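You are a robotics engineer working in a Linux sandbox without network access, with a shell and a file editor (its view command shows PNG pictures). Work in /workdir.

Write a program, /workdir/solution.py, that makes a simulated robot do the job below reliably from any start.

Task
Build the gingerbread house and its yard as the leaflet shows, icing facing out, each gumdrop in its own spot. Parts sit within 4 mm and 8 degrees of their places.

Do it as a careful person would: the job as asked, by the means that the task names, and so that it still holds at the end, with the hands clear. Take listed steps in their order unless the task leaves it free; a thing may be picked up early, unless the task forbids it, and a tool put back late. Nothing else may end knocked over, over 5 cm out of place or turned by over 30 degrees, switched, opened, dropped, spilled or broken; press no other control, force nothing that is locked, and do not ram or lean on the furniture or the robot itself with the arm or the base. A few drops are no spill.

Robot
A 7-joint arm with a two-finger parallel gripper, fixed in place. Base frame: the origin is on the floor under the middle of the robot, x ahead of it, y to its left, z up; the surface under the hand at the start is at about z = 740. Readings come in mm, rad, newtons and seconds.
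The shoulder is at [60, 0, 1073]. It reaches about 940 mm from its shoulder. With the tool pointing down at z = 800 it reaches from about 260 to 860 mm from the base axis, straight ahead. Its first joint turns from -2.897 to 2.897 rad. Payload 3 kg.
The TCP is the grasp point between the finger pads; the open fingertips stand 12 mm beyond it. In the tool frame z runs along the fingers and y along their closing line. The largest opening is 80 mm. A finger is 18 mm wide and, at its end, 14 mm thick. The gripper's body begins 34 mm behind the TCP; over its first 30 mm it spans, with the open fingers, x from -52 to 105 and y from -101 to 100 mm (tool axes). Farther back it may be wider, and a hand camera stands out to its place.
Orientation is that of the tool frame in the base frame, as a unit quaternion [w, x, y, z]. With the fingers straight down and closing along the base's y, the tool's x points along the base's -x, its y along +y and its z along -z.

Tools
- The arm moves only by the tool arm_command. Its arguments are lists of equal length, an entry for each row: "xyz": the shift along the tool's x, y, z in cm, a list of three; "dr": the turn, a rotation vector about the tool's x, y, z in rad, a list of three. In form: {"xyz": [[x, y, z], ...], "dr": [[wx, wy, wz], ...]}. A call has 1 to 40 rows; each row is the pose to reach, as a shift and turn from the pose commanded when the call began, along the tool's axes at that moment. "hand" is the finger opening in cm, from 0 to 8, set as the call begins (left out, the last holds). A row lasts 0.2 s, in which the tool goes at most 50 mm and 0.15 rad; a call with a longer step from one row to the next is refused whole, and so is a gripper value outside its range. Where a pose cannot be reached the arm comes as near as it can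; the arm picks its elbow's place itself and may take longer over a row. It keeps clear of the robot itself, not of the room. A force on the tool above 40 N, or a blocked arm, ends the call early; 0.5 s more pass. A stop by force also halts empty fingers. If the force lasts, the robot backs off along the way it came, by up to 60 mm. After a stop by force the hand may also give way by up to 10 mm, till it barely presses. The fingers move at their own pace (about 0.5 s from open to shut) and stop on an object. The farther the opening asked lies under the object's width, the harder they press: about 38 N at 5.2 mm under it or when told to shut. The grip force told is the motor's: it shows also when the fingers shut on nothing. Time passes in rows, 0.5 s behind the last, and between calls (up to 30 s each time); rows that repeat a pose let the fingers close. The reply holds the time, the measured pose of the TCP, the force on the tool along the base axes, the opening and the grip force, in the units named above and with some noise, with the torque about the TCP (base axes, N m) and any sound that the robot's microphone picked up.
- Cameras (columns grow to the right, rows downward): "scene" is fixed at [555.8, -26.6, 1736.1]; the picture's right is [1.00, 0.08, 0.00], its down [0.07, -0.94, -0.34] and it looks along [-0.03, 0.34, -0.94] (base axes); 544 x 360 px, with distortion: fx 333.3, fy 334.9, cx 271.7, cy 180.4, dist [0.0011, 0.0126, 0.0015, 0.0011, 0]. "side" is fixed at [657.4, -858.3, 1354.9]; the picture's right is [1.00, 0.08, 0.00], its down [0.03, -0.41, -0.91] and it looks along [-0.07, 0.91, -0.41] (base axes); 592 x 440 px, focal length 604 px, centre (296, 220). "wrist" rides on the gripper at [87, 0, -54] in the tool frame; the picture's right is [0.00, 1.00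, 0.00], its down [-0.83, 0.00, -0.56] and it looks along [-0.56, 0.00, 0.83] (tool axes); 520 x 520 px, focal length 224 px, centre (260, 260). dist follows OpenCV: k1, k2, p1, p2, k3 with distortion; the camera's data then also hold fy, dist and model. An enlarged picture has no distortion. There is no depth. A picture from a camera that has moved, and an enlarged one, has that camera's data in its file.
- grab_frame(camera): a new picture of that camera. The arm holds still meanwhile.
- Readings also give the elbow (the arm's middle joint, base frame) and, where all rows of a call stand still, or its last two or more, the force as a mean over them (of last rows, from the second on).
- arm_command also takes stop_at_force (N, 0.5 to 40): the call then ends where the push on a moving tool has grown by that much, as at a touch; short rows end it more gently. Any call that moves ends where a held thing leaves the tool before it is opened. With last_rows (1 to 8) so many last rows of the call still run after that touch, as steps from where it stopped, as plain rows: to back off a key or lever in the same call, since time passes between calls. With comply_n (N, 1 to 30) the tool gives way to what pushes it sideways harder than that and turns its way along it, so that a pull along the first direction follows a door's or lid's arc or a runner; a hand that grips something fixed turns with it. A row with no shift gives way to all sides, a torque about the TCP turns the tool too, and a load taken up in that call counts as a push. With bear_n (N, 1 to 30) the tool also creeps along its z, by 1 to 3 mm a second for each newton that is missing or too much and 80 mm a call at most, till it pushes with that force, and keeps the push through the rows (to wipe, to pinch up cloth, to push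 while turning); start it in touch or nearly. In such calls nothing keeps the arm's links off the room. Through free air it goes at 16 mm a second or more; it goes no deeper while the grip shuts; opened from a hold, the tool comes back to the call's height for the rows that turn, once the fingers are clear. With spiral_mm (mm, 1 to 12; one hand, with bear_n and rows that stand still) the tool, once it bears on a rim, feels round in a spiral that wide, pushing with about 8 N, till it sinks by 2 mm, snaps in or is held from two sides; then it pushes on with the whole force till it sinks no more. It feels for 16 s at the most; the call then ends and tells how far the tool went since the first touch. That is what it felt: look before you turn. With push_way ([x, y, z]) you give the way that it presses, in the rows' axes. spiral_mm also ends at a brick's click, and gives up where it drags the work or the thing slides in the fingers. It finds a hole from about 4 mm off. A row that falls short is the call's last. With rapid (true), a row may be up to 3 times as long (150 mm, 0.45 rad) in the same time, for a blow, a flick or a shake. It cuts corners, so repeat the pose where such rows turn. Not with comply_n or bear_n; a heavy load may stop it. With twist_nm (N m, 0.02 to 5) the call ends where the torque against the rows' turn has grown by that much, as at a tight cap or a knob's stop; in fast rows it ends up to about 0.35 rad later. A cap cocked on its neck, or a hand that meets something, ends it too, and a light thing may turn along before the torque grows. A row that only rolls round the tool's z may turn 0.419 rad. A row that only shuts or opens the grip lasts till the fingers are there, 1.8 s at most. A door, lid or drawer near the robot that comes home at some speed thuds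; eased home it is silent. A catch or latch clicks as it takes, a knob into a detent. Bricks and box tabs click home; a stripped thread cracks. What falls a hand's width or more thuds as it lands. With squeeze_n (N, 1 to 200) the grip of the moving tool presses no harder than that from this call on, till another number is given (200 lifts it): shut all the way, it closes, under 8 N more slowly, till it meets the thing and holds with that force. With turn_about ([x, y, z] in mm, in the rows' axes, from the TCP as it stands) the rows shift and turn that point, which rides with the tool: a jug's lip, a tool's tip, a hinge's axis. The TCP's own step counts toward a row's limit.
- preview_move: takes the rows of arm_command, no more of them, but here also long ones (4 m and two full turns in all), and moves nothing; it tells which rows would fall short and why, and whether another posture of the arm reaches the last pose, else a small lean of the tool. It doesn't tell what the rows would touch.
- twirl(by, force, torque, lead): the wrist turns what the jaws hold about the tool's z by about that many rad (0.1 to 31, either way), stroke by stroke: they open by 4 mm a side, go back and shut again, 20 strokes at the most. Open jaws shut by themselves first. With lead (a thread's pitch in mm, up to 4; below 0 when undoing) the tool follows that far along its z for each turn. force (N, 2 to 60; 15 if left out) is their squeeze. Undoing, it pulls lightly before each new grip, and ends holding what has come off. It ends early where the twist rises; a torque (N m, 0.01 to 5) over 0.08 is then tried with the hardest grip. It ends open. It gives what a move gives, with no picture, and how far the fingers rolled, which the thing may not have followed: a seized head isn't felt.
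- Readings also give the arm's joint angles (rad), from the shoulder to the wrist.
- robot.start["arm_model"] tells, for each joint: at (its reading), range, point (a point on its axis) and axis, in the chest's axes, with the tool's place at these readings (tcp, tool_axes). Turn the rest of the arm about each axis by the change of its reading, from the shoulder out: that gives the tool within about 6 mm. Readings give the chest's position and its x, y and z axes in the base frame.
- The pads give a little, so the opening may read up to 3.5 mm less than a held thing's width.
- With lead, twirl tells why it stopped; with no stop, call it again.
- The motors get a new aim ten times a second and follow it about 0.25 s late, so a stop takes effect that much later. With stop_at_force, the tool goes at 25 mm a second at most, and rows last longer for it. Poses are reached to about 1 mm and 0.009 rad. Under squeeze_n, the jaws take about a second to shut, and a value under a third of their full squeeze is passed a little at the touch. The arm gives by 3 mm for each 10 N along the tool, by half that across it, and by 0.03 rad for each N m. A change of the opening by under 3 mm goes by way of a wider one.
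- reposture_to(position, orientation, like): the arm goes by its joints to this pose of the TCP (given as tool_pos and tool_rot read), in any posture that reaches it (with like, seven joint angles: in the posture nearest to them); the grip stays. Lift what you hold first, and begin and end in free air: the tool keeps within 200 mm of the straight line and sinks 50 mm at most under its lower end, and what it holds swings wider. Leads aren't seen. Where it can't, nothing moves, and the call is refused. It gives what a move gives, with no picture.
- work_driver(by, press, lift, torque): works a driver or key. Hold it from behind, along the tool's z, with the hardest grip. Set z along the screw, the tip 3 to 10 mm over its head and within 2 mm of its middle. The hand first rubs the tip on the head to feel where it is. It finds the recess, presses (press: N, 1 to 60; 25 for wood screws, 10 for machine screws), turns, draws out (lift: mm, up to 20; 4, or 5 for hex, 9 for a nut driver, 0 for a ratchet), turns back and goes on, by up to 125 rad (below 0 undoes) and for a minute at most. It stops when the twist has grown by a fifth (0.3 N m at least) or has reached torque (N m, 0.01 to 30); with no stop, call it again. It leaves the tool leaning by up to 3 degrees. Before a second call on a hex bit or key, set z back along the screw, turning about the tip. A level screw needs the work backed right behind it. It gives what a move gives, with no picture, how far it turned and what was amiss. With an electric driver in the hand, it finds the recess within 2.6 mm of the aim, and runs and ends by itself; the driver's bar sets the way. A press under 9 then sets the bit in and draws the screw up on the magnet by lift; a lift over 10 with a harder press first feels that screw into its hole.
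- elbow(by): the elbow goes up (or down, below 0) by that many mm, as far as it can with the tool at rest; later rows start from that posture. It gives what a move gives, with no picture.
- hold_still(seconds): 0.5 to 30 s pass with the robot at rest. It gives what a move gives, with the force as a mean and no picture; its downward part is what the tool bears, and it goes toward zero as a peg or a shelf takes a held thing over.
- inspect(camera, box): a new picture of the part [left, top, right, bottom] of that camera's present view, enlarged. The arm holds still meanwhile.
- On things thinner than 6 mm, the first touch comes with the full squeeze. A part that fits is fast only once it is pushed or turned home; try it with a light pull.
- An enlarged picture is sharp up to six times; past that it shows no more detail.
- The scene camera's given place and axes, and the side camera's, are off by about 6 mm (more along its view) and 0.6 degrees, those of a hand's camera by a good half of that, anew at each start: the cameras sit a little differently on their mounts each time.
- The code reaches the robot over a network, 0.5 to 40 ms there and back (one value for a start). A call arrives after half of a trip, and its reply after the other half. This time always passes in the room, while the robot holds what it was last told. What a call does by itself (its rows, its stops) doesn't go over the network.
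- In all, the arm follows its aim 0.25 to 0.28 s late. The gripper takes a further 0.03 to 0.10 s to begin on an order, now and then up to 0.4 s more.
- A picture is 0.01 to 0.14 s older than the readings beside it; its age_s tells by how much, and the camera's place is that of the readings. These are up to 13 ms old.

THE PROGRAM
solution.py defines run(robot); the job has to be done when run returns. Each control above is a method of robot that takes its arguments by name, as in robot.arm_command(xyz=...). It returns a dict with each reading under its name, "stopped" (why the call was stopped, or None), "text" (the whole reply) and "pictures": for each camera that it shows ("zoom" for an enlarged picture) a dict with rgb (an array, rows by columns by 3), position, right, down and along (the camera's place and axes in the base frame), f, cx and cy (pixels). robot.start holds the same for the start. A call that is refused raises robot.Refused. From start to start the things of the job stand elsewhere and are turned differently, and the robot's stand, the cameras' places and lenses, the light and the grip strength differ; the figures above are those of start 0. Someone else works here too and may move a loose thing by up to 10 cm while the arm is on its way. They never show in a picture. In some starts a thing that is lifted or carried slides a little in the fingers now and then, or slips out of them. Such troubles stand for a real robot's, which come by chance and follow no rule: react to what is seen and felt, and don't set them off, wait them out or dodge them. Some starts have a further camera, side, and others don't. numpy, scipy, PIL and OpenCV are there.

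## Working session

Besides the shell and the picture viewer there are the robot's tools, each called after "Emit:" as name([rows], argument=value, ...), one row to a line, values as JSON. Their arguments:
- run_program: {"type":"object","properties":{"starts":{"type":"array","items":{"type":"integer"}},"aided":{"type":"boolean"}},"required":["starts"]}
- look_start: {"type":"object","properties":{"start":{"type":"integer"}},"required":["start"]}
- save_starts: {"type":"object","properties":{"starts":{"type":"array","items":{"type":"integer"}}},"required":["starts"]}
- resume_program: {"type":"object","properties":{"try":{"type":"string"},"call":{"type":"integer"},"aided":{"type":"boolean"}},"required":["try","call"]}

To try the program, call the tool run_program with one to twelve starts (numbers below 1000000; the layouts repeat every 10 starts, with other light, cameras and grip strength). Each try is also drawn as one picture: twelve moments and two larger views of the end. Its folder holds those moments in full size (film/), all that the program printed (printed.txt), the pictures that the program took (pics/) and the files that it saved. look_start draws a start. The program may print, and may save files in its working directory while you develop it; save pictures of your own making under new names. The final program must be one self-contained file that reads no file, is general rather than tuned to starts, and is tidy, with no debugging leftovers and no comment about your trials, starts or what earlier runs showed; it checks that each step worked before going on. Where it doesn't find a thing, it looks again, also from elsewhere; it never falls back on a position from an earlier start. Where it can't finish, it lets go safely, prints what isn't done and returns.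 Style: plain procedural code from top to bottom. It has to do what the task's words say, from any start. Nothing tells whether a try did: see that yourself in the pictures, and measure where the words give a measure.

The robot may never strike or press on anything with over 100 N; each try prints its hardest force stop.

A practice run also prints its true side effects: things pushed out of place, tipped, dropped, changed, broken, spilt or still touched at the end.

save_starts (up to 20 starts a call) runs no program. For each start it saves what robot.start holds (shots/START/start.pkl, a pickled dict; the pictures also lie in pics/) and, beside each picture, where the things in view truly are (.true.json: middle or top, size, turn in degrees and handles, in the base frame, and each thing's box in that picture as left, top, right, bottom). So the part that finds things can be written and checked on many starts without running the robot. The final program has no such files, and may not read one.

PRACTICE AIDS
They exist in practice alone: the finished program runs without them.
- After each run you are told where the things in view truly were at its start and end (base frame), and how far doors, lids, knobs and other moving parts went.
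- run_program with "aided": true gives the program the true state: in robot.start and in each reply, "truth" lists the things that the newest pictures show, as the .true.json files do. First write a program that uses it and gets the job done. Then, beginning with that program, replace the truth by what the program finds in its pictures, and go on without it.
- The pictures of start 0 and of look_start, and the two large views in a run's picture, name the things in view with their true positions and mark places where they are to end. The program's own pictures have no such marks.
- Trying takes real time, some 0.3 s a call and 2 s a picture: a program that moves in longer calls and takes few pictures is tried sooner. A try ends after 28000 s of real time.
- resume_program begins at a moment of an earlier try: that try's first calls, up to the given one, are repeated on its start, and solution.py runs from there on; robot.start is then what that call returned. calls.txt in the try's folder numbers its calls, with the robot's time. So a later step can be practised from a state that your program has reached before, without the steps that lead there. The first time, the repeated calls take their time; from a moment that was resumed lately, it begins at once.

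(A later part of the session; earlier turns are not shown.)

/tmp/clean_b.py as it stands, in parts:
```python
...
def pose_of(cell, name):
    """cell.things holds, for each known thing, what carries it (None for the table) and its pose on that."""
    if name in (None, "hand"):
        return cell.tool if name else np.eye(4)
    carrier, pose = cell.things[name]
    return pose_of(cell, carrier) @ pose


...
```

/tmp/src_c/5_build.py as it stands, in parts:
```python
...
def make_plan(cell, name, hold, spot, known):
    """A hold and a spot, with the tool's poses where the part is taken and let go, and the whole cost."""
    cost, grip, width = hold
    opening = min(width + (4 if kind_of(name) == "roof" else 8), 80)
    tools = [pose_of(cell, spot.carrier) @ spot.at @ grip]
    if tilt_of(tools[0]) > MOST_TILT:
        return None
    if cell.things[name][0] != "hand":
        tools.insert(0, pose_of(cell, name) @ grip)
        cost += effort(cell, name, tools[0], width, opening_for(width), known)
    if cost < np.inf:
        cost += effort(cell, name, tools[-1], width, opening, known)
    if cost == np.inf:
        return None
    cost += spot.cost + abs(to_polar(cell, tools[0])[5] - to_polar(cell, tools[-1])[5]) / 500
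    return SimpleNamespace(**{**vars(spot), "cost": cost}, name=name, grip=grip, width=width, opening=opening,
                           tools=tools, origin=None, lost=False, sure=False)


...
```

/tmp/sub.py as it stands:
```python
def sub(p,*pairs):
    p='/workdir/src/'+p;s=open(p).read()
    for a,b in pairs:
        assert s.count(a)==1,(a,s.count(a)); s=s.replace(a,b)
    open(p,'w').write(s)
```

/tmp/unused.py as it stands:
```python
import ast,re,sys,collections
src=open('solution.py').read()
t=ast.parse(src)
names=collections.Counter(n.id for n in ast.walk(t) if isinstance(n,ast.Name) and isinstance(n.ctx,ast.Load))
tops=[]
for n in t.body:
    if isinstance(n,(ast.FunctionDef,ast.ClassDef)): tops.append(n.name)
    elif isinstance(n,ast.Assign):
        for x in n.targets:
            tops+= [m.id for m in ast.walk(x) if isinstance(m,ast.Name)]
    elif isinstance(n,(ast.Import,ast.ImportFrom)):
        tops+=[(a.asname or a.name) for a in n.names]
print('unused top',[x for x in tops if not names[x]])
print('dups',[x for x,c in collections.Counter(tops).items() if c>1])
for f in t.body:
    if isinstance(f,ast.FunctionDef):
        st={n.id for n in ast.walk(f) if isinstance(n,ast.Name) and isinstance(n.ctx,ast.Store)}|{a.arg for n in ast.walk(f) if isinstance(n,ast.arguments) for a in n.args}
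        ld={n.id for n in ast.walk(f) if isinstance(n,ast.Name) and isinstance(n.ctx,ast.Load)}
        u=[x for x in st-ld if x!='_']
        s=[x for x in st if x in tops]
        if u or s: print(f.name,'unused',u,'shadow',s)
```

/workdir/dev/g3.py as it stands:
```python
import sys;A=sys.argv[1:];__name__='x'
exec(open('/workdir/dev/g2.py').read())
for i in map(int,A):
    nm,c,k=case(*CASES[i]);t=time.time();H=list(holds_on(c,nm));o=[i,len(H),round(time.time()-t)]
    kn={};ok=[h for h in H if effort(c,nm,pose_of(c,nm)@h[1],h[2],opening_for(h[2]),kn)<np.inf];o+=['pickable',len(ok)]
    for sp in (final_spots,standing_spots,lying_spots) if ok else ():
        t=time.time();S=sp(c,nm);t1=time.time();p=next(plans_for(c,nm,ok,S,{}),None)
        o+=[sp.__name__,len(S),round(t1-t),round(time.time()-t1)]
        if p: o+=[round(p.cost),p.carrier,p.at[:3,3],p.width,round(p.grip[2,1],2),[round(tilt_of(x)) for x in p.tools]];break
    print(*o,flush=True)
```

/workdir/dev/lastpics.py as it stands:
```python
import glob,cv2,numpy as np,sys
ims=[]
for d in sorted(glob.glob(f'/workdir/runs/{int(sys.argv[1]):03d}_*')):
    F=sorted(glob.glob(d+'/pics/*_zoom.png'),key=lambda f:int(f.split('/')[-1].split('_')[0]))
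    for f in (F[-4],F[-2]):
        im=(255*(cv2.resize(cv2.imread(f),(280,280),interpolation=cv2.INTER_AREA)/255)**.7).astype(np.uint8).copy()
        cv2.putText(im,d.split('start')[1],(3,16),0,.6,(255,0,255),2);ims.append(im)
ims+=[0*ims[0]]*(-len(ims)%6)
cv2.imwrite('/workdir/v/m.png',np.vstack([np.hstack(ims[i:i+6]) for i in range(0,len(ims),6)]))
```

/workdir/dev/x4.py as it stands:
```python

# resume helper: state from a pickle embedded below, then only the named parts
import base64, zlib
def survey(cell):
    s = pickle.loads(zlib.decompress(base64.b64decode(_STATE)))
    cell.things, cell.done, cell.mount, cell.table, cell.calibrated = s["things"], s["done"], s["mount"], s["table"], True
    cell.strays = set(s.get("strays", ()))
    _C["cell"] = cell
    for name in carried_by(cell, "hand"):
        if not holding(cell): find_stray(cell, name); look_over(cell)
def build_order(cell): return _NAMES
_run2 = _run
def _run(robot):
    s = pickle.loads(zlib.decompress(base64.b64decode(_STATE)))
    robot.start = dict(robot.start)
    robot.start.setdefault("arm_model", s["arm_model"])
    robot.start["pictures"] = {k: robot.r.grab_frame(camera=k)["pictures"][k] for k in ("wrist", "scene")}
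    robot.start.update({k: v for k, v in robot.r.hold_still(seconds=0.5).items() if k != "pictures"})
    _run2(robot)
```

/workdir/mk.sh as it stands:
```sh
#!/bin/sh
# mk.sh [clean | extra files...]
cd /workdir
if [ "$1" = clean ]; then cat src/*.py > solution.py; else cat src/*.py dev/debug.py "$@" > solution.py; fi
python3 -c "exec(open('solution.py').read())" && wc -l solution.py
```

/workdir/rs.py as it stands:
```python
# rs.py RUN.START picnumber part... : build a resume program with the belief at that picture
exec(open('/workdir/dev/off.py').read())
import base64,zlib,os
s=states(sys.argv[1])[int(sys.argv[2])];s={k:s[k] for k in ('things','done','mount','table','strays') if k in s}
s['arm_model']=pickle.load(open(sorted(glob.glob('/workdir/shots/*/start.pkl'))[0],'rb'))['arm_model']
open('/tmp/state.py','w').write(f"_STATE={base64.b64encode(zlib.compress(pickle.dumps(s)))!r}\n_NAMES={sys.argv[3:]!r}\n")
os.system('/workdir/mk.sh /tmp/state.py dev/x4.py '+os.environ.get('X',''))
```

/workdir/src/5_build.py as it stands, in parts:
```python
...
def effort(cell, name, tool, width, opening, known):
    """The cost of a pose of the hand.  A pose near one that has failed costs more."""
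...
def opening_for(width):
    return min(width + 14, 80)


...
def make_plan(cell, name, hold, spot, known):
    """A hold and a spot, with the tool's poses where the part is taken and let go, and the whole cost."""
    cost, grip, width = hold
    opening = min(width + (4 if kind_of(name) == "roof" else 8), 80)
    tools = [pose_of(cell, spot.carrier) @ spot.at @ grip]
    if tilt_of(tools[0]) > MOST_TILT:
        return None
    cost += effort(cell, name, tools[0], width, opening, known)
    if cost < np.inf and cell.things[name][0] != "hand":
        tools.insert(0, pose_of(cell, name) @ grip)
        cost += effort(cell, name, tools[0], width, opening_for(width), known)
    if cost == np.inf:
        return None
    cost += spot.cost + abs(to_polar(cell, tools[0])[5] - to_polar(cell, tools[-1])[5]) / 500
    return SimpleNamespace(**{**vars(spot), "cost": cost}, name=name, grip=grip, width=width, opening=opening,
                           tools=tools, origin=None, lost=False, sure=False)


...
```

```bash
cd /workdir && N=$(grep "PIC wrist" runs/049_start121/log.txt | awk '$1>192{print $1; exit}'); echo $N; python rs.py 49.121 $N "purple gumdrop"; sed -n 190,195p runs/049_start121/calls.txt
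```

```text
196
1813 solution.py
190 323.3 s inspect
191 333.9 s arm_command
192 335.3 s reposture_to
193 366.2 s arm_command
194 374.4 s preview_move
195 381.1 s arm_command
```

Emit:
resume_program(try="049_start121", call=193)

```text
start 121: the program ran to its end; ended at 490 s after 56 calls; force stops 0; side effects: none; picture: runs/050_start121/film.png
truly, at the start (base frame, mm): snow board middle [258.0, 452.0, 748.0], turned 101.0 degrees; side wall cookie middle [-13.0, 429.0, 778.0], turned -11.0 degrees; gable cookie middle [23.0, 609.0, 803.0], turned -11.0 degrees; roof cookie middle [5.0, 519.0, 786.0], turned -11.0 degrees; fence cookie middle [459.0, 470.0, 766.0], turned 3.0 degrees; peppermint stick middle [506.0, 532.0, 776.0], turned 3.0 degrees; side wall cookie middle [-4.0, 474.0, 778.0], turned -11.0 degrees; gable cookie middle [32.0, 654.0, 803.0], turned -11.0 degrees; roof cookie middle [14.0, 564.0, 786.0], turned -11.0 degrees; fence cookie middle [549.0, 475.0, 766.0], turned 3.0 degrees; peppermint stick middle [556.0, 535.0, 776.0], turned 3.0 degrees; door cookie middle [451.0, 529.0, 773.0], turned 3.0 degrees; forked tree cookie middle [453.0, 589.0, 783.0], turned 3.0 degrees; pointed tree cookie middle [543.0, 594.0, 790.0], turned 3.0 degrees; candy chimney middle [458.0, 658.0, 760.0], turned -47.0 degrees; red gumdrop middle [679.0, 479.0, 751.0], turned -51.0 degrees
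truly, at the end (base frame, mm): snow board middle [257.0, 456.0, 748.0], turned 100.0 degrees; side wall cookie middle [235.0, 376.0, 778.0], turned 10.0 degrees; gable cookie middle [272.0, 428.0, 803.0], turned 100.0 degrees; roof cookie middle [5.0, 519.0, 786.0], turned -11.0 degrees; fence cookie middle [459.0, 470.0, 766.0], turned 3.0 degrees; peppermint stick middle [506.0, 532.0, 776.0], turned 3.0 degrees; side wall cookie middle [220.0, 464.0, 778.0], turned -170.0 degrees; gable cookie middle [183.0, 412.0, 803.0], turned -80.0 degrees; roof cookie middle [14.0, 564.0, 786.0], turned -11.0 degrees; fence cookie middle [549.0, 475.0, 766.0], turned 3.0 degrees; peppermint stick middle [556.0, 535.0, 776.0], turned 3.0 degrees; door cookie middle [451.0, 529.0, 773.0], turned 3.0 degrees; forked tree cookie middle [453.0, 589.0, 783.0], turned 3.0 degrees; pointed tree cookie middle [543.0, 594.0, 790.0], turned 3.0 degrees; candy chimney middle [458.0, 658.0, 760.0], turned -47.0 degrees; red gumdrop middle [679.0, 479.0, 751.0], turned -51.0 degrees
The house and its yard are built.
real 1666 cpu 1600
```

```bash
cd /workdir && cp /tmp/clean_b.py solution.py; grep "<choose\|<locate\|<verify\|<set_down\|INHAND\|let_go" runs/050_*/log.txt | sed 's/  */ /g; s/purple gumdrop//' | cut -c1-110 | head -40
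```

```text
 0 <choose None
 1 <choose  cost 34.0 grip [ 0.7 10.2 7.5 -172.9 -21.6 -83.7] board -0.0 False
 7 INHAND [-0.02 0. -0.8 0. 0.5 0. ] best share 0.92 fits 4
 9 INHAND [-0.37 0. 0.13 0. -0.01 -0. ] best share 0.96 fits 3
 12 INHAND [-0.24 -0. 0.15 0. -0.01 0. ] best share 0.97 fits 3
 17 <set_down  cost 34.0 grip [ 0.7 10.2 7.5 -172.9 -21.6 -83.7] board -0.0 False
 18 <verify True
 19 <choose  cost 11.2 grip [ 0. 8. 21.1 -90. -60. 180. ] board 120.0 True
 26 INHAND [ 0.6 0. -0.14 0. -2.51 0. ] best share 0.95 fits 4
 29 INHAND [-0.7 0. -0.07 -0. 2.5 0. ] best share 0.87 fits 4
 32 INHAND [ 1.73 0. -0.61 0. -3.2 -0. ] best share 0.97 fits 4
 41 INHAND [ 0.03 0. -0.01 -0. -0. -0. ] best share 0.97 fits 3
 44 <set_down  cost 11.2 grip [ 0. 8. 21.1 -90. -60. 180. ] board 120.0 True
 45 <verify True
```

```bash
cd /workdir && python - <<'E'
exec(open('/tmp/sub.py').read())
sub('5_build.py',
('''    cost += effort(cell, name, tools[0], width, opening, known)
    if cost < np.inf and cell.things[name][0] != "hand":
        tools.insert(0, pose_of(cell, name) @ grip)
        cost += effort(cell, name, tools[0], width, opening_for(width), known)
''','''    if cell.things[name][0] != "hand":
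        tools.insert(0, pose_of(cell, name) @ grip)
        cost += effort(cell, name, tools[0], width, opening_for(width), known)
    if cost < np.inf:
        cost += effort(cell, name, tools[-1], width, opening, known)
'''))
E
sed -i 's/plans_for(c,nm,ok,S,{})/plans_for(c,nm,H,S,{})/' dev/g3.py; OMP_NUM_THREADS=1 timeout 570 python dev/g3.py 1; ./mk.sh clean; awk 'length>120' solution.py; python /tmp/unused.py; diff /tmp/clean_b.py solution.py | grep "^>" | cut -c3-; cp solution.py /tmp/clean_c.py
```

```text
1 2190 2 pickable 24 final_spots 12 0 4 standing_spots 12 0 4 lying_spots 228 161 55 35 board [ 75.  -24.5   9.7] 22 -0.92 [10, 21]
1702 solution.py
unused top ['run']
dups []
    "gumdrop": [(frame(z=11), range(0, 360, 15), 18.5)],
    "stick": [(frame(z=z), ANY, 10) for z in (2, 20)],
    """Where a part can be laid down so that the next grip can stand it up.  A wall on its side stays so,
    and a round part may be rolled."""
    (x, y, _), high, holds, known, spots = pose_of(cell, name)[2, :3], shape_of(name).high, [], {}, []
        holds = holds or [hold for hold in holds_on(then, name) if insecurity(kind_of(name), hold[1]) < 1]
        plan = next(plans_for(then, name, holds, final_spots(then, name) + standing_spots(then, name), known), None)
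            rolled = [spot.at @ frame(yaw=turn) for turn in (ANY if shape_of(name).turned else (0,))]
            spots += [make_spot(spot.carrier, at, spot.at, (), stray=True, cost=plan.cost) for at in rolled]
def insecurity(kind, grip):
    """The cost of a grip that is askew to a gumdrop's axis.  Pads that meet only its dome would slide off."""
    if kind != "gumdrop":
        return 0
    x, _, z = moved(inv(grip), [(0, 0, 9), (0, 0, 13)]).T
    return 15 * abs(grip[2, 1]) if ((abs(x) < 9.25) & (z < 12)).any() else np.inf


    has fallen may be held from any side, and so shallowly that the fingers clear what it lies on.  A gumdrop may
    then also be taken like a ball."""
        if kind == "gumdrop":
            holds.append((inv(pose) @ frame(*moved(pose, (0, 0, 9.5))), range(0, 360, 15), 22))
                cost += insecurity(kind, grip)
                if not stray or cost < np.inf and gap(whole_hand(grip, width + 4), [(SHAPES[kind], np.eye(4))]) > 0:
def plans_for(cell, name, holds, spots, known):
    """The plans that leave the hand room, the best first.  They are worked out only as far as they are asked for;
    known keeps the costs of the hand's poses."""
    ready = []
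        for plan in itertools.islice(plans_for(cell, name, holds, spots(cell, name), {}), 40):
def look_at_held(cell, plan, leeway=0):
    """Measure the held part unless other parts hide it.  Returns the view and whether the plan still suits.
    The plan takes over a slide within the leeway, in mm and degrees, if that leaves the hand room."""
    grip = inv(cell.things[plan.name][1])
    if 4 <= max(apart(grip, plan.grip)) < leeway:
        if effort(cell, plan.name, aim(cell, plan, 0), plan.width, plan.opening, {}) < np.inf:
            plan.grip = grip
    return view, seen and max(apart(grip, plan.grip)) < 4
def look_at_work(cell, plan, leeway=12):
    close, suits = look_at_held(cell, plan, leeway)
        if not look_at_work(cell, plan, leeway=0):
```

Emit:
run_program(starts=[20130,21241,22352,23463,24574,25685,26796,27807,28918,29029])

```text
start 20130: the program ran to its end; ended at 744 s after 469 calls; force stops 0; side effects: none; picture: runs/051_start20130/film.png
truly, at the start (base frame, mm): snow board middle [526.0, 258.0, 748.0], turned -45.0 degrees; side wall cookie middle [306.0, 403.0, 778.0], turned -42.0 degrees; gable cookie middle [429.0, 540.0, 803.0], turned -42.0 degrees; roof cookie middle [367.0, 471.0, 786.0], turned -42.0 degrees; fence cookie middle [731.0, 181.0, 766.0], turned -50.0 degrees; peppermint stick middle [809.0, 181.0, 776.0], turned -50.0 degrees; side wall cookie middle [337.0, 437.0, 778.0], turned -42.0 degrees; gable cookie middle [460.0, 574.0, 803.0], turned -42.0 degrees; roof cookie middle [398.0, 506.0, 786.0], turned -42.0 degrees; fence cookie middle [788.0, 112.0, 766.0], turned -50.0 degrees; peppermint stick middle [841.0, 143.0, 776.0], turned -50.0 degrees; door cookie middle [774.0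, 224.0, 773.0], turned -50.0 degrees; forked tree cookie middle [823.0, 258.0, 783.0], turned -50.0 degrees; pointed tree cookie middle [881.0, 189.0, 790.0], turned -50.0 degrees; candy chimney middle [651.0, -42.0, 760.0], turned 79.0 degrees; red gumdrop middle [550.0, 46.0, 751.0], turned 13.0 degrees
truly, at the end (base frame, mm): snow board middle [526.0, 258.0, 748.0], turned -45.0 degrees; side wall cookie middle [498.0, 336.0, 778.0], turned -135.0 degrees; gable cookie middle [497.0, 272.0, 803.0], turned -45.0 degrees; roof cookie middle [552.0, 281.0, 833.0], turned 45.0 degrees; fence cookie middle [405.0, 258.0, 766.0], turned -45.0 degrees; peppermint stick middle [450.0, 269.0, 776.0], turned -15.0 degrees; side wall cookie middle [561.0, 272.0, 778.0], turned 45.0 degrees; gable cookie middle [562.0, 336.0, 803.0], turned 135.0 degrees; roof cookie middle [508.0, 328.0, 833.0], turned -135.0 degrees; fence cookie middle [482.0, 180.0, 766.0], turned -46.0 degrees; peppermint stick middle [493.0, 224.0, 776.0], turned 15.0 degrees; door cookie middle [491.0, 265.0, 773.0], turned -45.0 degrees; forked tree cookie middle [588.0, 195.0, 783.0], turned -45.0 degrees; pointed tree cookie middle [589.0, 195.0, 800.0], turned 45.0 degrees; candy chimney middle [530.0, 304.0, 877.0], turned 135.0 degrees; red gumdrop middle [409.0, 308.0, 761.0], turned 57.0 degrees
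The house and its yard are built.

start 21241: the program ran to its end; ended at 744 s after 474 calls; force stops 0; side effects: none; picture: runs/051_start21241/film.png
truly, at the start (base frame, mm): snow board middle [258.0, 452.0, 748.0], turned 101.0 degrees; side wall cookie middle [-13.0, 429.0, 778.0], turned -11.0 degrees; gable cookie middle [23.0, 609.0, 803.0], turned -11.0 degrees; roof cookie middle [5.0, 519.0, 786.0], turned -11.0 degrees; fence cookie middle [459.0, 470.0, 766.0], turned 3.0 degrees; peppermint stick middle [506.0, 532.0, 776.0], turned 3.0 degrees; side wall cookie middle [-4.0, 474.0, 778.0], turned -11.0 degrees; gable cookie middle [32.0, 654.0, 803.0], turned -11.0 degrees; roof cookie middle [14.0, 564.0, 786.0], turned -11.0 degrees; fence cookie middle [549.0, 475.0, 766.0], turned 3.0 degrees; peppermint stick middle [556.0, 535.0, 776.0], turned 3.0 degrees; door cookie middle [451.0, 529.0, 773.0], turned 3.0 degrees; forked tree cookie middle [453.0, 589.0, 783.0], turned 3.0 degrees; pointed tree cookie middle [543.0, 594.0, 790.0], turned 3.0 degrees; candy chimney middle [458.0, 658.0, 760.0], turned -47.0 degrees; red gumdrop middle [679.0, 479.0, 751.0], turned -51.0 degrees
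truly, at the end (base frame, mm): snow board middle [258.0, 452.0, 748.0], turned 101.0 degrees; side wall cookie middle [238.0, 372.0, 778.0], turned 11.0 degrees; gable cookie middle [274.0, 424.0, 803.0], turned 101.0 degrees; roof cookie middle [223.0, 447.0, 833.0], turned -169.0 degrees; fence cookie middle [358.0, 385.0, 766.0], turned 101.0 degrees; peppermint stick middle [316.0, 401.0, 776.0], turned 41.0 degrees; side wall cookie middle [221.0, 460.0, 778.0], turned -169.0 degrees; gable cookie middle [185.0, 407.0, 803.0], turned -79.0 degrees; roof cookie middle [235.0, 384.0, 833.0], turned 11.0 degrees; fence cookie middle [338.0, 493.0, 766.0], turned 100.0 degrees; peppermint stick middle [304.0, 462.0, 776.0], turned 71.0 degrees; door cookie middle [283.0, 426.0, 773.0], turned 101.0 degrees; forked tree cookie middle [241.0, 539.0, 783.0], turned 101.0 degrees; pointed tree cookie middle [241.0, 539.0, 800.0], turned -169.0 degrees; candy chimney middle [229.0, 416.0, 877.0], turned 101.0 degrees; red gumdrop middle [327.0, 346.0, 761.0], turned 81.0 degrees
The house and its yard are built.

start 22352: the program ran to its end; ended at 741 s after 483 calls; force stops 0; side effects: none; picture: runs/051_start22352/film.png
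truly, at the start (base frame, mm): snow board middle [589.0, 262.0, 748.0], turned -115.0 degrees; side wall cookie middle [375.0, 403.0, 778.0], turned -43.0 degrees; gable cookie middle [502.0, 537.0, 803.0], turned -43.0 degrees; roof cookie middle [438.0, 470.0, 786.0], turned -43.0 degrees; fence cookie middle [765.0, 100.0, 766.0], turned -34.0 degrees; peppermint stick middle [840.0, 122.0, 776.0], turned -34.0 degrees; side wall cookie middle [407.0, 437.0, 778.0], turned -43.0 degrees; gable cookie middle [533.0, 570.0, 803.0], turned -43.0 degrees; roof cookie middle [470.0, 504.0, 786.0], turned -43.0 degrees; fence cookie middle [840.0, 50.0, 766.0], turned -34.0 degrees; peppermint stick middle [881.0, 94.0, 776.0], turned -34.0 degrees; door cookie middle [794.0, 153.0, 773.0], turned -34.0 degrees; forked tree cookie middle [831.0, 200.0, 783.0], turned -34.0 degrees; pointed tree cookie middle [906.0, 150.0, 790.0], turned -34.0 degrees; candy chimney middle [657.0, -54.0, 760.0], turned 157.0 degrees; red gumdrop middle [647.0, 28.0, 751.0], turned 79.0 degrees
truly, at the end (base frame, mm): snow board middle [589.0, 262.0, 748.0], turned -115.0 degrees; side wall cookie middle [652.0, 315.0, 778.0], turned 155.0 degrees; gable cookie middle [592.0, 293.0, 803.0], turned -115.0 degrees; roof cookie middle [620.0, 245.0, 833.0], turned -25.0 degrees; fence cookie middle [547.0, 376.0, 766.0], turned -115.0 degrees; peppermint stick middle [572.0, 337.0, 776.0], turned -25.0 degrees; side wall cookie middle [615.0, 234.0, 778.0], turned -24.0 degrees; gable cookie middle [674.0, 256.0, 803.0], turned 65.0 degrees; roof cookie middle [647.0, 303.0, 833.0], turned 155.0 degrees; fence cookie middle [500.0, 276.0, 766.0], turned -115.0 degrees; peppermint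 stick middle [546.0, 281.0, 776.0], turned -55.0 degrees; door cookie middle [583.0, 298.0, 773.0], turned -115.0 degrees; forked tree cookie middle [552.0, 182.0, 783.0], turned -115.0 degrees; pointed tree cookie middle [552.0, 182.0, 800.0], turned -25.0 degrees; candy chimney middle [634.0, 274.0, 877.0], turned -115.0 degrees; red gumdrop middle [596.0, 389.0, 761.0], turned 115.0 degrees
The house and its yard are built.

start 23463: the program ran to its end; ended at 861 s after 530 calls; force stops 0; side effects: none; picture: runs/051_start23463/film.png
truly, at the start (base frame, mm): snow board middle [535.0, 148.0, 748.0], turned -42.0 degrees; side wall cookie middle [274.0, 279.0, 778.0], turned -38.0 degrees; gable cookie middle [387.0, 424.0, 803.0], turned -38.0 degrees; roof cookie middle [330.0, 351.0, 786.0], turned -38.0 degrees; fence cookie middle [668.0, -9.0, 766.0], turned -44.0 degrees; peppermint stick middle [746.0, -2.0, 776.0], turned -44.0 degrees; side wall cookie middle [302.0, 315.0, 778.0], turned -38.0 degrees; gable cookie middle [415.0, 460.0, 803.0], turned -38.0 degrees; roof cookie middle [359.0, 388.0, 786.0], turned -38.0 degrees; fence cookie middle [732.0, -72.0, 766.0], turned -44.0 degrees; peppermint stick middle [781.0, -37.0, 776.0], turned -44.0 degrees; door cookie middle [707.0, 37.0, 773.0], turned -44.0 degrees; forked tree cookie middle [752.0, 76.0, 783.0], turned -44.0 degrees; pointed tree cookie middle [816.0, 13.0, 790.0], turned -44.0 degrees; candy chimney middle [865.0, -129.0, 760.0], turned -169.0 degrees; red gumdrop middle [522.0, -42.0, 751.0], turned -143.0 degrees
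truly, at the end (base frame, mm): snow board middle [535.0, 148.0, 748.0], turned -42.0 degrees; side wall cookie middle [504.0, 224.0, 778.0], turned -132.0 degrees; gable cookie middle [507.0, 160.0, 803.0], turned -43.0 degrees; roof cookie middle [562.0, 173.0, 833.0], turned 48.0 degrees; fence cookie middle [415.0, 142.0, 766.0], turned -42.0 degrees; peppermint stick middle [459.0, 154.0, 776.0], turned 17.0 degrees; side wall cookie middle [569.0, 164.0, 778.0], turned 48.0 degrees; gable cookie middle [568.0, 227.0, 803.0], turned 138.0 degrees; roof cookie middle [514.0, 215.0, 833.0], turned -132.0 degrees; fence cookie middle [496.0, 67.0, 766.0], turned -42.0 degrees; peppermint stick middle [504.0, 113.0, 776.0], turned 18.0 degrees; door cookie middle [499.0, 153.0, 773.0], turned -43.0 degrees; forked tree cookie middle [601.0, 88.0, 783.0], turned -42.0 degrees; pointed tree cookie middle [600.0, 88.0, 800.0], turned 48.0 degrees; candy chimney middle [537.0, 193.0, 877.0], turned -42.0 degrees; red gumdrop middle [417.0, 192.0, 761.0], turned -95.0 degrees
The house and its yard are built.

start 24574: the program ran to its end; ended at 821 s after 544 calls; force stops 0; side effects: none; picture: runs/051_start24574/film.png
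truly, at the start (base frame, mm): snow board middle [503.0, 248.0, 748.0], turned 61.0 degrees; side wall cookie middle [182.0, 315.0, 778.0], turned -47.0 degrees; gable cookie middle [316.0, 441.0, 803.0], turned -47.0 degrees; roof cookie middle [249.0, 378.0, 786.0], turned -47.0 degrees; fence cookie middle [549.0, -1.0, 766.0], turned -54.0 degrees; peppermint stick middle [627.0, -5.0, 776.0], turned -54.0 degrees; side wall cookie middle [216.0, 346.0, 778.0], turned -47.0 degrees; gable cookie middle [350.0, 472.0, 803.0], turned -47.0 degrees; roof cookie middle [283.0, 409.0, 786.0], turned -47.0 degrees; fence cookie middle [602.0, -73.0, 766.0], turned -54.0 degrees; peppermint stick middle [656.0, -45.0, 776.0], turned -54.0 degrees; door cookie middle [594.0, 39.0, 773.0], turned -54.0 degrees; forked tree cookie middle [645.0, 71.0, 783.0], turned -54.0 degrees; pointed tree cookie middle [699.0, -2.0, 790.0], turned -54.0 degrees; candy chimney middle [515.0, -103.0, 760.0], turned 130.0 degrees; red gumdrop middle [796.0, -215.0, 751.0], turned 31.0 degrees
truly, at the end (base frame, mm): snow board middle [503.0, 248.0, 748.0], turned 61.0 degrees; side wall cookie middle [437.0, 200.0, 778.0], turned -29.0 degrees; gable cookie middle [498.0, 217.0, 803.0], turned 61.0 degrees; roof cookie middle [473.0, 267.0, 833.0], turned 151.0 degrees; fence cookie middle [538.0, 133.0, 766.0], turned 61.0 degrees; peppermint stick middle [516.0, 172.0, 776.0], turned -28.0 degrees; side wall cookie middle [480.0, 278.0, 778.0], turned 151.0 degrees; gable cookie middle [418.0, 260.0, 803.0], turned -119.0 degrees; roof cookie middle [443.0, 210.0, 833.0], turned -29.0 degrees; fence cookie middle [590.0, 229.0, 766.0], turned 61.0 degrees; peppermint stick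 middle [545.0, 227.0, 776.0], turned -29.0 degrees; door cookie middle [507.0, 212.0, 773.0], turned 62.0 degrees; forked tree cookie middle [545.0, 325.0, 783.0], turned 61.0 degrees; pointed tree cookie middle [545.0, 325.0, 800.0], turned -29.0 degrees; candy chimney middle [459.0, 238.0, 877.0], turned -119.0 degrees; red gumdrop middle [490.0, 122.0, 761.0], turned 152.0 degrees
The house and its yard are built.

start 25685: the program ran to its end; ended at 770 s after 489 calls; force stops 0; side effects: none; picture: runs/051_start25685/film.png
truly, at the start (base frame, mm): snow board middle [506.0, 257.0, 748.0], turned -46.0 degrees; side wall cookie middle [254.0, 366.0, 778.0], turned -46.0 degrees; gable cookie middle [385.0, 495.0, 803.0], turned -46.0 degrees; roof cookie middle [319.0, 431.0, 786.0], turned -46.0 degrees; fence cookie middle [654.0, 86.0, 766.0], turned -48.0 degrees; peppermint stick middle [732.0, 89.0, 776.0], turned -48.0 degrees; side wall cookie middle [286.0, 399.0, 778.0], turned -46.0 degrees; gable cookie middle [418.0, 527.0, 803.0], turned -46.0 degrees; roof cookie middle [352.0, 463.0, 786.0], turned -46.0 degrees; fence cookie middle [714.0, 19.0, 766.0], turned -48.0 degrees; peppermint stick middle [766.0, 52.0, 776.0], turned -48.0 degrees; door cookie middle [695.0, 130.0, 773.0], turned -48.0 degrees; forked tree cookie middle [743.0, 166.0, 783.0], turned -48.0 degrees; pointed tree cookie middle [804.0, 99.0, 790.0], turned -48.0 degrees; candy chimney middle [601.0, -118.0, 760.0], turned -150.0 degrees; red gumdrop middle [300.0, 207.0, 751.0], turned 5.0 degrees
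truly, at the end (base frame, mm): snow board middle [506.0, 257.0, 748.0], turned -46.0 degrees; side wall cookie middle [480.0, 335.0, 778.0], turned -136.0 degrees; gable cookie middle [478.0, 272.0, 803.0], turned -46.0 degrees; roof cookie middle [533.0, 280.0, 833.0], turned 43.0 degrees; fence cookie middle [385.0, 259.0, 766.0], turned -46.0 degrees; peppermint stick middle [430.0, 269.0, 776.0], turned 14.0 degrees; side wall cookie middle [542.0, 270.0, 778.0], turned 44.0 degrees; gable cookie middle [544.0, 334.0, 803.0], turned 134.0 degrees; roof cookie middle [489.0, 326.0, 833.0], turned -137.0 degrees; fence cookie middle [461.0, 179.0, 766.0], turned -47.0 degrees; peppermint stick middle [473.0, 224.0, 776.0], turned 14.0 degrees; door cookie middle [471.0, 264.0, 773.0], turned -47.0 degrees; forked tree cookie middle [567.0, 193.0, 783.0], turned -46.0 degrees; pointed tree cookie middle [566.0, 193.0, 800.0], turned 43.0 degrees; candy chimney middle [510.0, 302.0, 877.0], turned -47.0 degrees; red gumdrop middle [390.0, 309.0, 761.0], turned 109.0 degrees
The house and its yard are built.

start 26796: the program ran to its end; ended at 740 s after 486 calls; force stops 0; side effects: none; picture: runs/051_start26796/film.png
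truly, at the start (base frame, mm): snow board middle [487.0, 212.0, 748.0], turned -136.0 degrees; side wall cookie middle [295.0, 354.0, 778.0], turned -52.0 degrees; gable cookie middle [440.0, 468.0, 803.0], turned -52.0 degrees; roof cookie middle [368.0, 411.0, 786.0], turned -52.0 degrees; fence cookie middle [620.0, 22.0, 766.0], turned -75.0 degrees; peppermint stick middle [691.0, -11.0, 776.0], turned -75.0 degrees; side wall cookie middle [331.0, 383.0, 778.0], turned -52.0 degrees; gable cookie middle [476.0, 496.0, 803.0], turned -52.0 degrees; roof cookie middle [404.0, 439.0, 786.0], turned -52.0 degrees; fence cookie middle [643.0, -65.0, 766.0], turned -75.0 degrees; peppermint stick middle [704.0, -59.0, 776.0], turned -75.0 degrees; door cookie middle [677.0, 42.0, 773.0], turned -75.0 degrees; forked tree cookie middle [736.0, 53.0, 783.0], turned -75.0 degrees; pointed tree cookie middle [759.0, -34.0, 790.0], turned -75.0 degrees; candy chimney middle [481.0, 15.0, 760.0], turned -149.0 degrees; red gumdrop middle [888.0, 5.0, 751.0], turned 40.0 degrees
truly, at the end (base frame, mm): snow board middle [487.0, 212.0, 748.0], turned -136.0 degrees; side wall cookie middle [564.0, 238.0, 778.0], turned 134.0 degrees; gable cookie middle [502.0, 240.0, 803.0], turned -136.0 degrees; roof cookie middle [510.0, 185.0, 833.0], turned -46.0 degrees; fence cookie middle [488.0, 333.0, 766.0], turned -136.0 degrees; peppermint stick middle [498.0, 288.0, 776.0], turned -46.0 degrees; side wall cookie middle [501.0, 177.0, 778.0], turned -46.0 degrees; gable cookie middle [564.0, 175.0, 803.0], turned 44.0 degrees; roof cookie middle [556.0, 230.0, 833.0], turned 134.0 degrees; fence cookie middle [408.0, 256.0, 766.0], turned -136.0 degrees; peppermint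 stick middle [453.0, 245.0, 776.0], turned -46.0 degrees; door cookie middle [495.0, 247.0, 773.0], turned -136.0 degrees; forked tree cookie middle [423.0, 151.0, 783.0], turned -136.0 degrees; pointed tree cookie middle [423.0, 152.0, 800.0], turned -46.0 degrees; candy chimney middle [533.0, 208.0, 877.0], turned -136.0 degrees; red gumdrop middle [538.0, 328.0, 761.0], turned -7.0 degrees
The house and its yard are built.

start 27807: the program ran to its end; ended at 876 s after 566 calls; force stops 0; side effects: none; picture: runs/051_start27807/film.png
truly, at the start (base frame, mm): snow board middle [243.0, 562.0, 748.0], turned 2.0 degrees; side wall cookie middle [-24.0, 403.0, 778.0], turned -5.0 degrees; gable cookie middle [-8.0, 587.0, 803.0], turned -5.0 degrees; roof cookie middle [-16.0, 495.0, 786.0], turned -5.0 degrees; fence cookie middle [499.0, 501.0, 766.0], turned 7.0 degrees; peppermint stick middle [541.0, 567.0, 776.0], turned 7.0 degrees; side wall cookie middle [-20.0, 449.0, 778.0], turned -5.0 degrees; gable cookie middle [-4.0, 633.0, 803.0], turned -5.0 degrees; roof cookie middle [-12.0, 541.0, 786.0], turned -5.0 degrees; fence cookie middle [588.0, 512.0, 766.0], turned 7.0 degrees; peppermint stick middle [590.0, 573.0, 776.0], turned 7.0 degrees; door cookie middle [486.0, 560.0, 773.0], turned 7.0 degrees; forked tree cookie middle [484.0, 620.0, 783.0], turned 7.0 degrees; pointed tree cookie middle [573.0, 631.0, 790.0], turned 7.0 degrees; candy chimney middle [323.0, 394.0, 760.0], turned 89.0 degrees; red gumdrop middle [568.0, 431.0, 751.0], turned -87.0 degrees
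truly, at the end (base frame, mm): snow board middle [243.0, 562.0, 748.0], turned 2.0 degrees; side wall cookie middle [167.0, 594.0, 778.0], turned -88.0 degrees; gable cookie middle [214.0, 551.0, 803.0], turned 2.0 degrees; roof cookie middle [244.0, 597.0, 833.0], turned 92.0 degrees; fence cookie middle [161.0, 472.0, 766.0], turned 2.0 degrees; peppermint stick middle [185.0, 513.0, 776.0], turned 62.0 degrees; side wall cookie middle [256.0, 598.0, 778.0], turned 92.0 degrees; gable cookie middle [211.0, 641.0, 803.0], turned -178.0 degrees; roof cookie middle [181.0, 595.0, 833.0], turned -88.0 degrees; fence cookie middle [271.0, 477.0, 766.0], turned 2.0 degrees; peppermint stick middle [247.0, 515.0, 776.0], turned 62.0 degrees; door cookie middle [214.0, 540.0, 773.0], turned 1.0 degrees; forked tree cookie middle [331.0, 565.0, 783.0], turned 2.0 degrees; pointed tree cookie middle [331.0, 566.0, 800.0], turned 92.0 degrees; candy chimney middle [213.0, 595.0, 877.0], turned -178.0 degrees; red gumdrop middle [127.0, 510.0, 761.0], turned -115.0 degrees
The house and its yard are built.

start 28918: the program ran to its end; ended at 797 s after 520 calls; force stops 0; side effects: none; picture: runs/051_start28918/film.png
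truly, at the start (base frame, mm): snow board middle [357.0, 573.0, 748.0], turned 93.0 degrees; side wall cookie middle [134.0, 334.0, 778.0], turned 3.0 degrees; gable cookie middle [125.0, 518.0, 803.0], turned 3.0 degrees; roof cookie middle [130.0, 426.0, 786.0], turned 3.0 degrees; fence cookie middle [544.0, 375.0, 766.0], turned -2.0 degrees; peppermint stick middle [596.0, 433.0, 776.0], turned -2.0 degrees; side wall cookie middle [132.0, 380.0, 778.0], turned 3.0 degrees; gable cookie middle [123.0, 564.0, 803.0], turned 3.0 degrees; roof cookie middle [127.0, 472.0, 786.0], turned 3.0 degrees; fence cookie middle [634.0, 372.0, 766.0], turned -2.0 degrees; peppermint stick middle [646.0, 431.0, 776.0], turned -2.0 degrees; door cookie middle [541.0, 435.0, 773.0], turned -2.0 degrees; forked tree cookie middle [549.0, 495.0, 783.0], turned -2.0 degrees; pointed tree cookie middle [639.0, 491.0, 790.0], turned -2.0 degrees; candy chimney middle [727.0, 392.0, 760.0], turned 27.0 degrees; red gumdrop middle [559.0, 578.0, 751.0], turned -12.0 degrees
truly, at the end (base frame, mm): snow board middle [357.0, 573.0, 748.0], turned 93.0 degrees; side wall cookie middle [326.0, 497.0, 778.0], turned 3.0 degrees; gable cookie middle [369.0, 543.0, 803.0], turned 93.0 degrees; roof cookie middle [322.0, 573.0, 833.0], turned -177.0 degrees; fence cookie middle [447.0, 492.0, 766.0], turned 93.0 degrees; peppermint stick middle [407.0, 514.0, 776.0], turned 33.0 degrees; side wall cookie middle [321.0, 586.0, 778.0], turned -177.0 degrees; gable cookie middle [278.0, 539.0, 803.0], turned -87.0 degrees; roof cookie middle [325.0, 509.0, 833.0], turned 3.0 degrees; fence cookie middle [442.0, 602.0, 766.0], turned 93.0 degrees; peppermint stick middle [404.0, 576.0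, 776.0], turned 63.0 degrees; door cookie middle [380.0, 544.0, 773.0], turned 93.0 degrees; forked tree cookie middle [353.0, 661.0, 783.0], turned 93.0 degrees; pointed tree cookie middle [353.0, 661.0, 800.0], turned -177.0 degrees; candy chimney middle [324.0, 541.0, 877.0], turned 93.0 degrees; red gumdrop middle [410.0, 458.0, 761.0], turned -159.0 degrees
The house and its yard are built.

start 29029: the program ran to its end; ended at 766 s after 498 calls; force stops 0; side effects: none; picture: runs/051_start29029/film.png
truly, at the start (base frame, mm): snow board middle [528.0, 238.0, 748.0], turned 146.0 degrees; side wall cookie middle [301.0, 389.0, 778.0], turned -45.0 degrees; gable cookie middle [432.0, 518.0, 803.0], turned -45.0 degrees; roof cookie middle [367.0, 454.0, 786.0], turned -45.0 degrees; fence cookie middle [764.0, 62.0, 766.0], turned -21.0 degrees; peppermint stick middle [833.0, 100.0, 776.0], turned -21.0 degrees; side wall cookie middle [334.0, 421.0, 778.0], turned -45.0 degrees; gable cookie middle [465.0, 551.0, 803.0], turned -45.0 degrees; roof cookie middle [399.0, 486.0, 786.0], turned -45.0 degrees; fence cookie middle [848.0, 29.0, 766.0], turned -21.0 degrees; peppermint stick middle [879.0, 82.0, 776.0], turned -21.0 degrees; door cookie middle [781.0, 120.0, 773.0], turned -21.0 degrees; forked tree cookie middle [808.0, 174.0, 783.0], turned -21.0 degrees; pointed tree cookie middle [892.0, 141.0, 790.0], turned -21.0 degrees; candy chimney middle [647.0, -58.0, 760.0], turned 39.0 degrees; red gumdrop middle [610.0, 13.0, 751.0], turned 51.0 degrees
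truly, at the end (base frame, mm): snow board middle [528.0, 238.0, 748.0], turned 146.0 degrees; side wall cookie middle [571.0, 167.0, 778.0], turned 56.0 degrees; gable cookie middle [559.0, 230.0, 803.0], turned 146.0 degrees; roof cookie middle [507.0, 210.0, 833.0], turned -124.0 degrees; fence cookie middle [646.0, 263.0, 766.0], turned -33.0 degrees; peppermint stick middle [605.0, 243.0, 776.0], turned -94.0 degrees; side wall cookie middle [496.0, 217.0, 778.0], turned -124.0 degrees; gable cookie middle [509.0, 154.0, 803.0], turned -33.0 degrees; roof cookie middle [560.0, 174.0, 833.0], turned 56.0 degrees; fence cookie middle [554.0, 324.0, 766.0], turned 146.0 degrees; peppermint stick middle [553.0, 278.0, 776.0], turned -124.0 degrees; door cookie middle [564.0, 238.0, 773.0], turned 147.0 degrees; forked tree cookie middle [455.0, 287.0, 783.0], turned -33.0 degrees; pointed tree cookie middle [455.0, 286.0, 800.0], turned -123.0 degrees; candy chimney middle [534.0, 193.0, 877.0], turned 146.0 degrees; red gumdrop middle [653.0, 213.0, 761.0], turned 78.0 degrees
The house and its yard are built.
```

```bash
cd /workdir && cmp solution.py /tmp/clean_c.py && echo same && wc -l solution.py && python dev/lastpics.py 51; ls -d runs/051_*; cat /tmp/ev.py; head -20 runs/051_start20130/calls.txt
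```

```text
same
1702 solution.py
runs/051_start20130
runs/051_start21241
runs/051_start22352
runs/051_start23463
runs/051_start24574
runs/051_start25685
runs/051_start26796
runs/051_start27807
runs/051_start28918
runs/051_start29029
import glob,cv2,numpy as np,sys
rows=[]
for a in sys.argv[1:]:
    s,c=map(int,a.split(':'))
    d=f'/workdir/runs/043_start{s}';calls=[int(l.split()[0]) for l in open(d+'/calls.txt') if l.split()[-1]=='inspect']
    F=sorted(glob.glob(d+'/pics/*_zoom.png'),key=lambda f:int(f.split('/')[-1].split('_')[0]))
    i=int(np.searchsorted(calls,c));r=[]
    for k in range(i-7,i+2):
        im=(255*(cv2.resize(cv2.imread(F[k]),(190,190),interpolation=cv2.INTER_AREA)/255)**.7).astype(np.uint8).copy()
        cv2.putText(im,f'{s}:{calls[k]}',(3,14),0,.5,(255,0,255),1);r.append(im)
    rows.append(np.hstack(r))
cv2.imwrite('/workdir/v/m.png',np.vstack(rows))
1 0.0 s inspect
2 2.9 s arm_command
3 3.0 s inspect
4 6.5 s arm_command
5 7.5 s arm_command
6 7.5 s inspect
7 10.7 s arm_command
8 11.6 s arm_command
9 11.7 s inspect
10 14.6 s arm_command
11 15.6 s arm_command
12 15.6 s inspect
13 18.6 s arm_command
14 19.5 s arm_command
15 19.6 s inspect
16 22.5 s arm_command
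17 23.5 s arm_command
18 23.5 s inspect
19 29.7 s arm_command
20 29.7 s inspect
```

View /workdir/v/m.png

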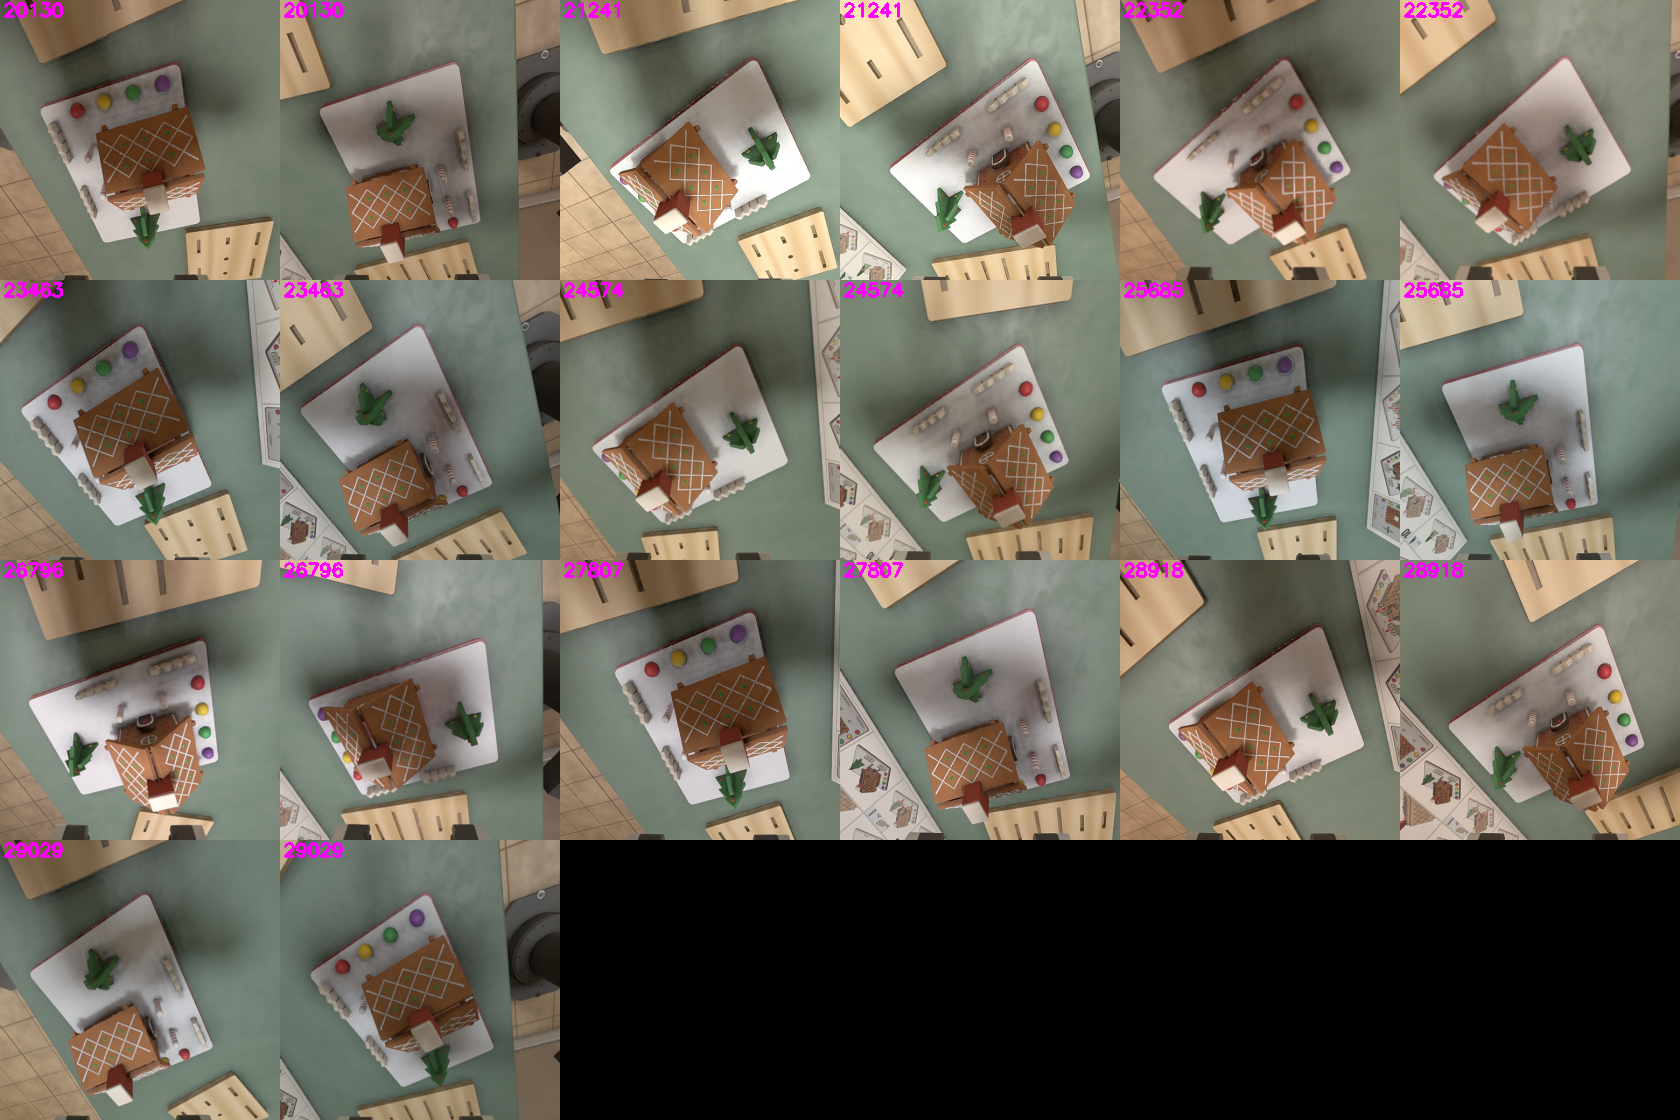

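```bash
cd /workdir && for d in runs/051_*; do echo "== $d: $(cat $d/printed.txt | tr '\n' '|')  last: $(tail -1 $d/calls.txt)"; awk '{d=$2-p; if(d>12) printf "   call %s gap %.1f %s\n",$1,d,$4; p=$2}' $d/calls.txt; done; grep -n "print(" solution.py
```

```text
== runs/051_start20130: The house and its yard are built.|  last: 469 743.5 s inspect
== runs/051_start21241: The house and its yard are built.|  last: 474 744.1 s inspect
== runs/051_start22352: The house and its yard are built.|  last: 483 740.6 s inspect
== runs/051_start23463: The house and its yard are built.|  last: 530 860.6 s inspect
   call 226 gap 19.9 arm_command
== runs/051_start24574: The house and its yard are built.|  last: 544 820.6 s inspect
== runs/051_start25685: The house and its yard are built.|  last: 489 770.2 s inspect
== runs/051_start26796: The house and its yard are built.|  last: 486 740.1 s inspect
== runs/051_start27807: The house and its yard are built.|  last: 566 876.1 s inspect
   call 53 gap 25.0 arm_command
== runs/051_start28918: The house and its yard are built.|  last: 520 797.2 s inspect
   call 177 gap 26.6 preview_move
== runs/051_start29029: The house and its yard are built.|  last: 498 766.5 s inspect
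1700:        print(f"Stopped: {trouble}.  Not in place: {', '.join(name for name in PARTS if name not in cell.done)}.")
1702:        print("The house and its yard are built.")
```

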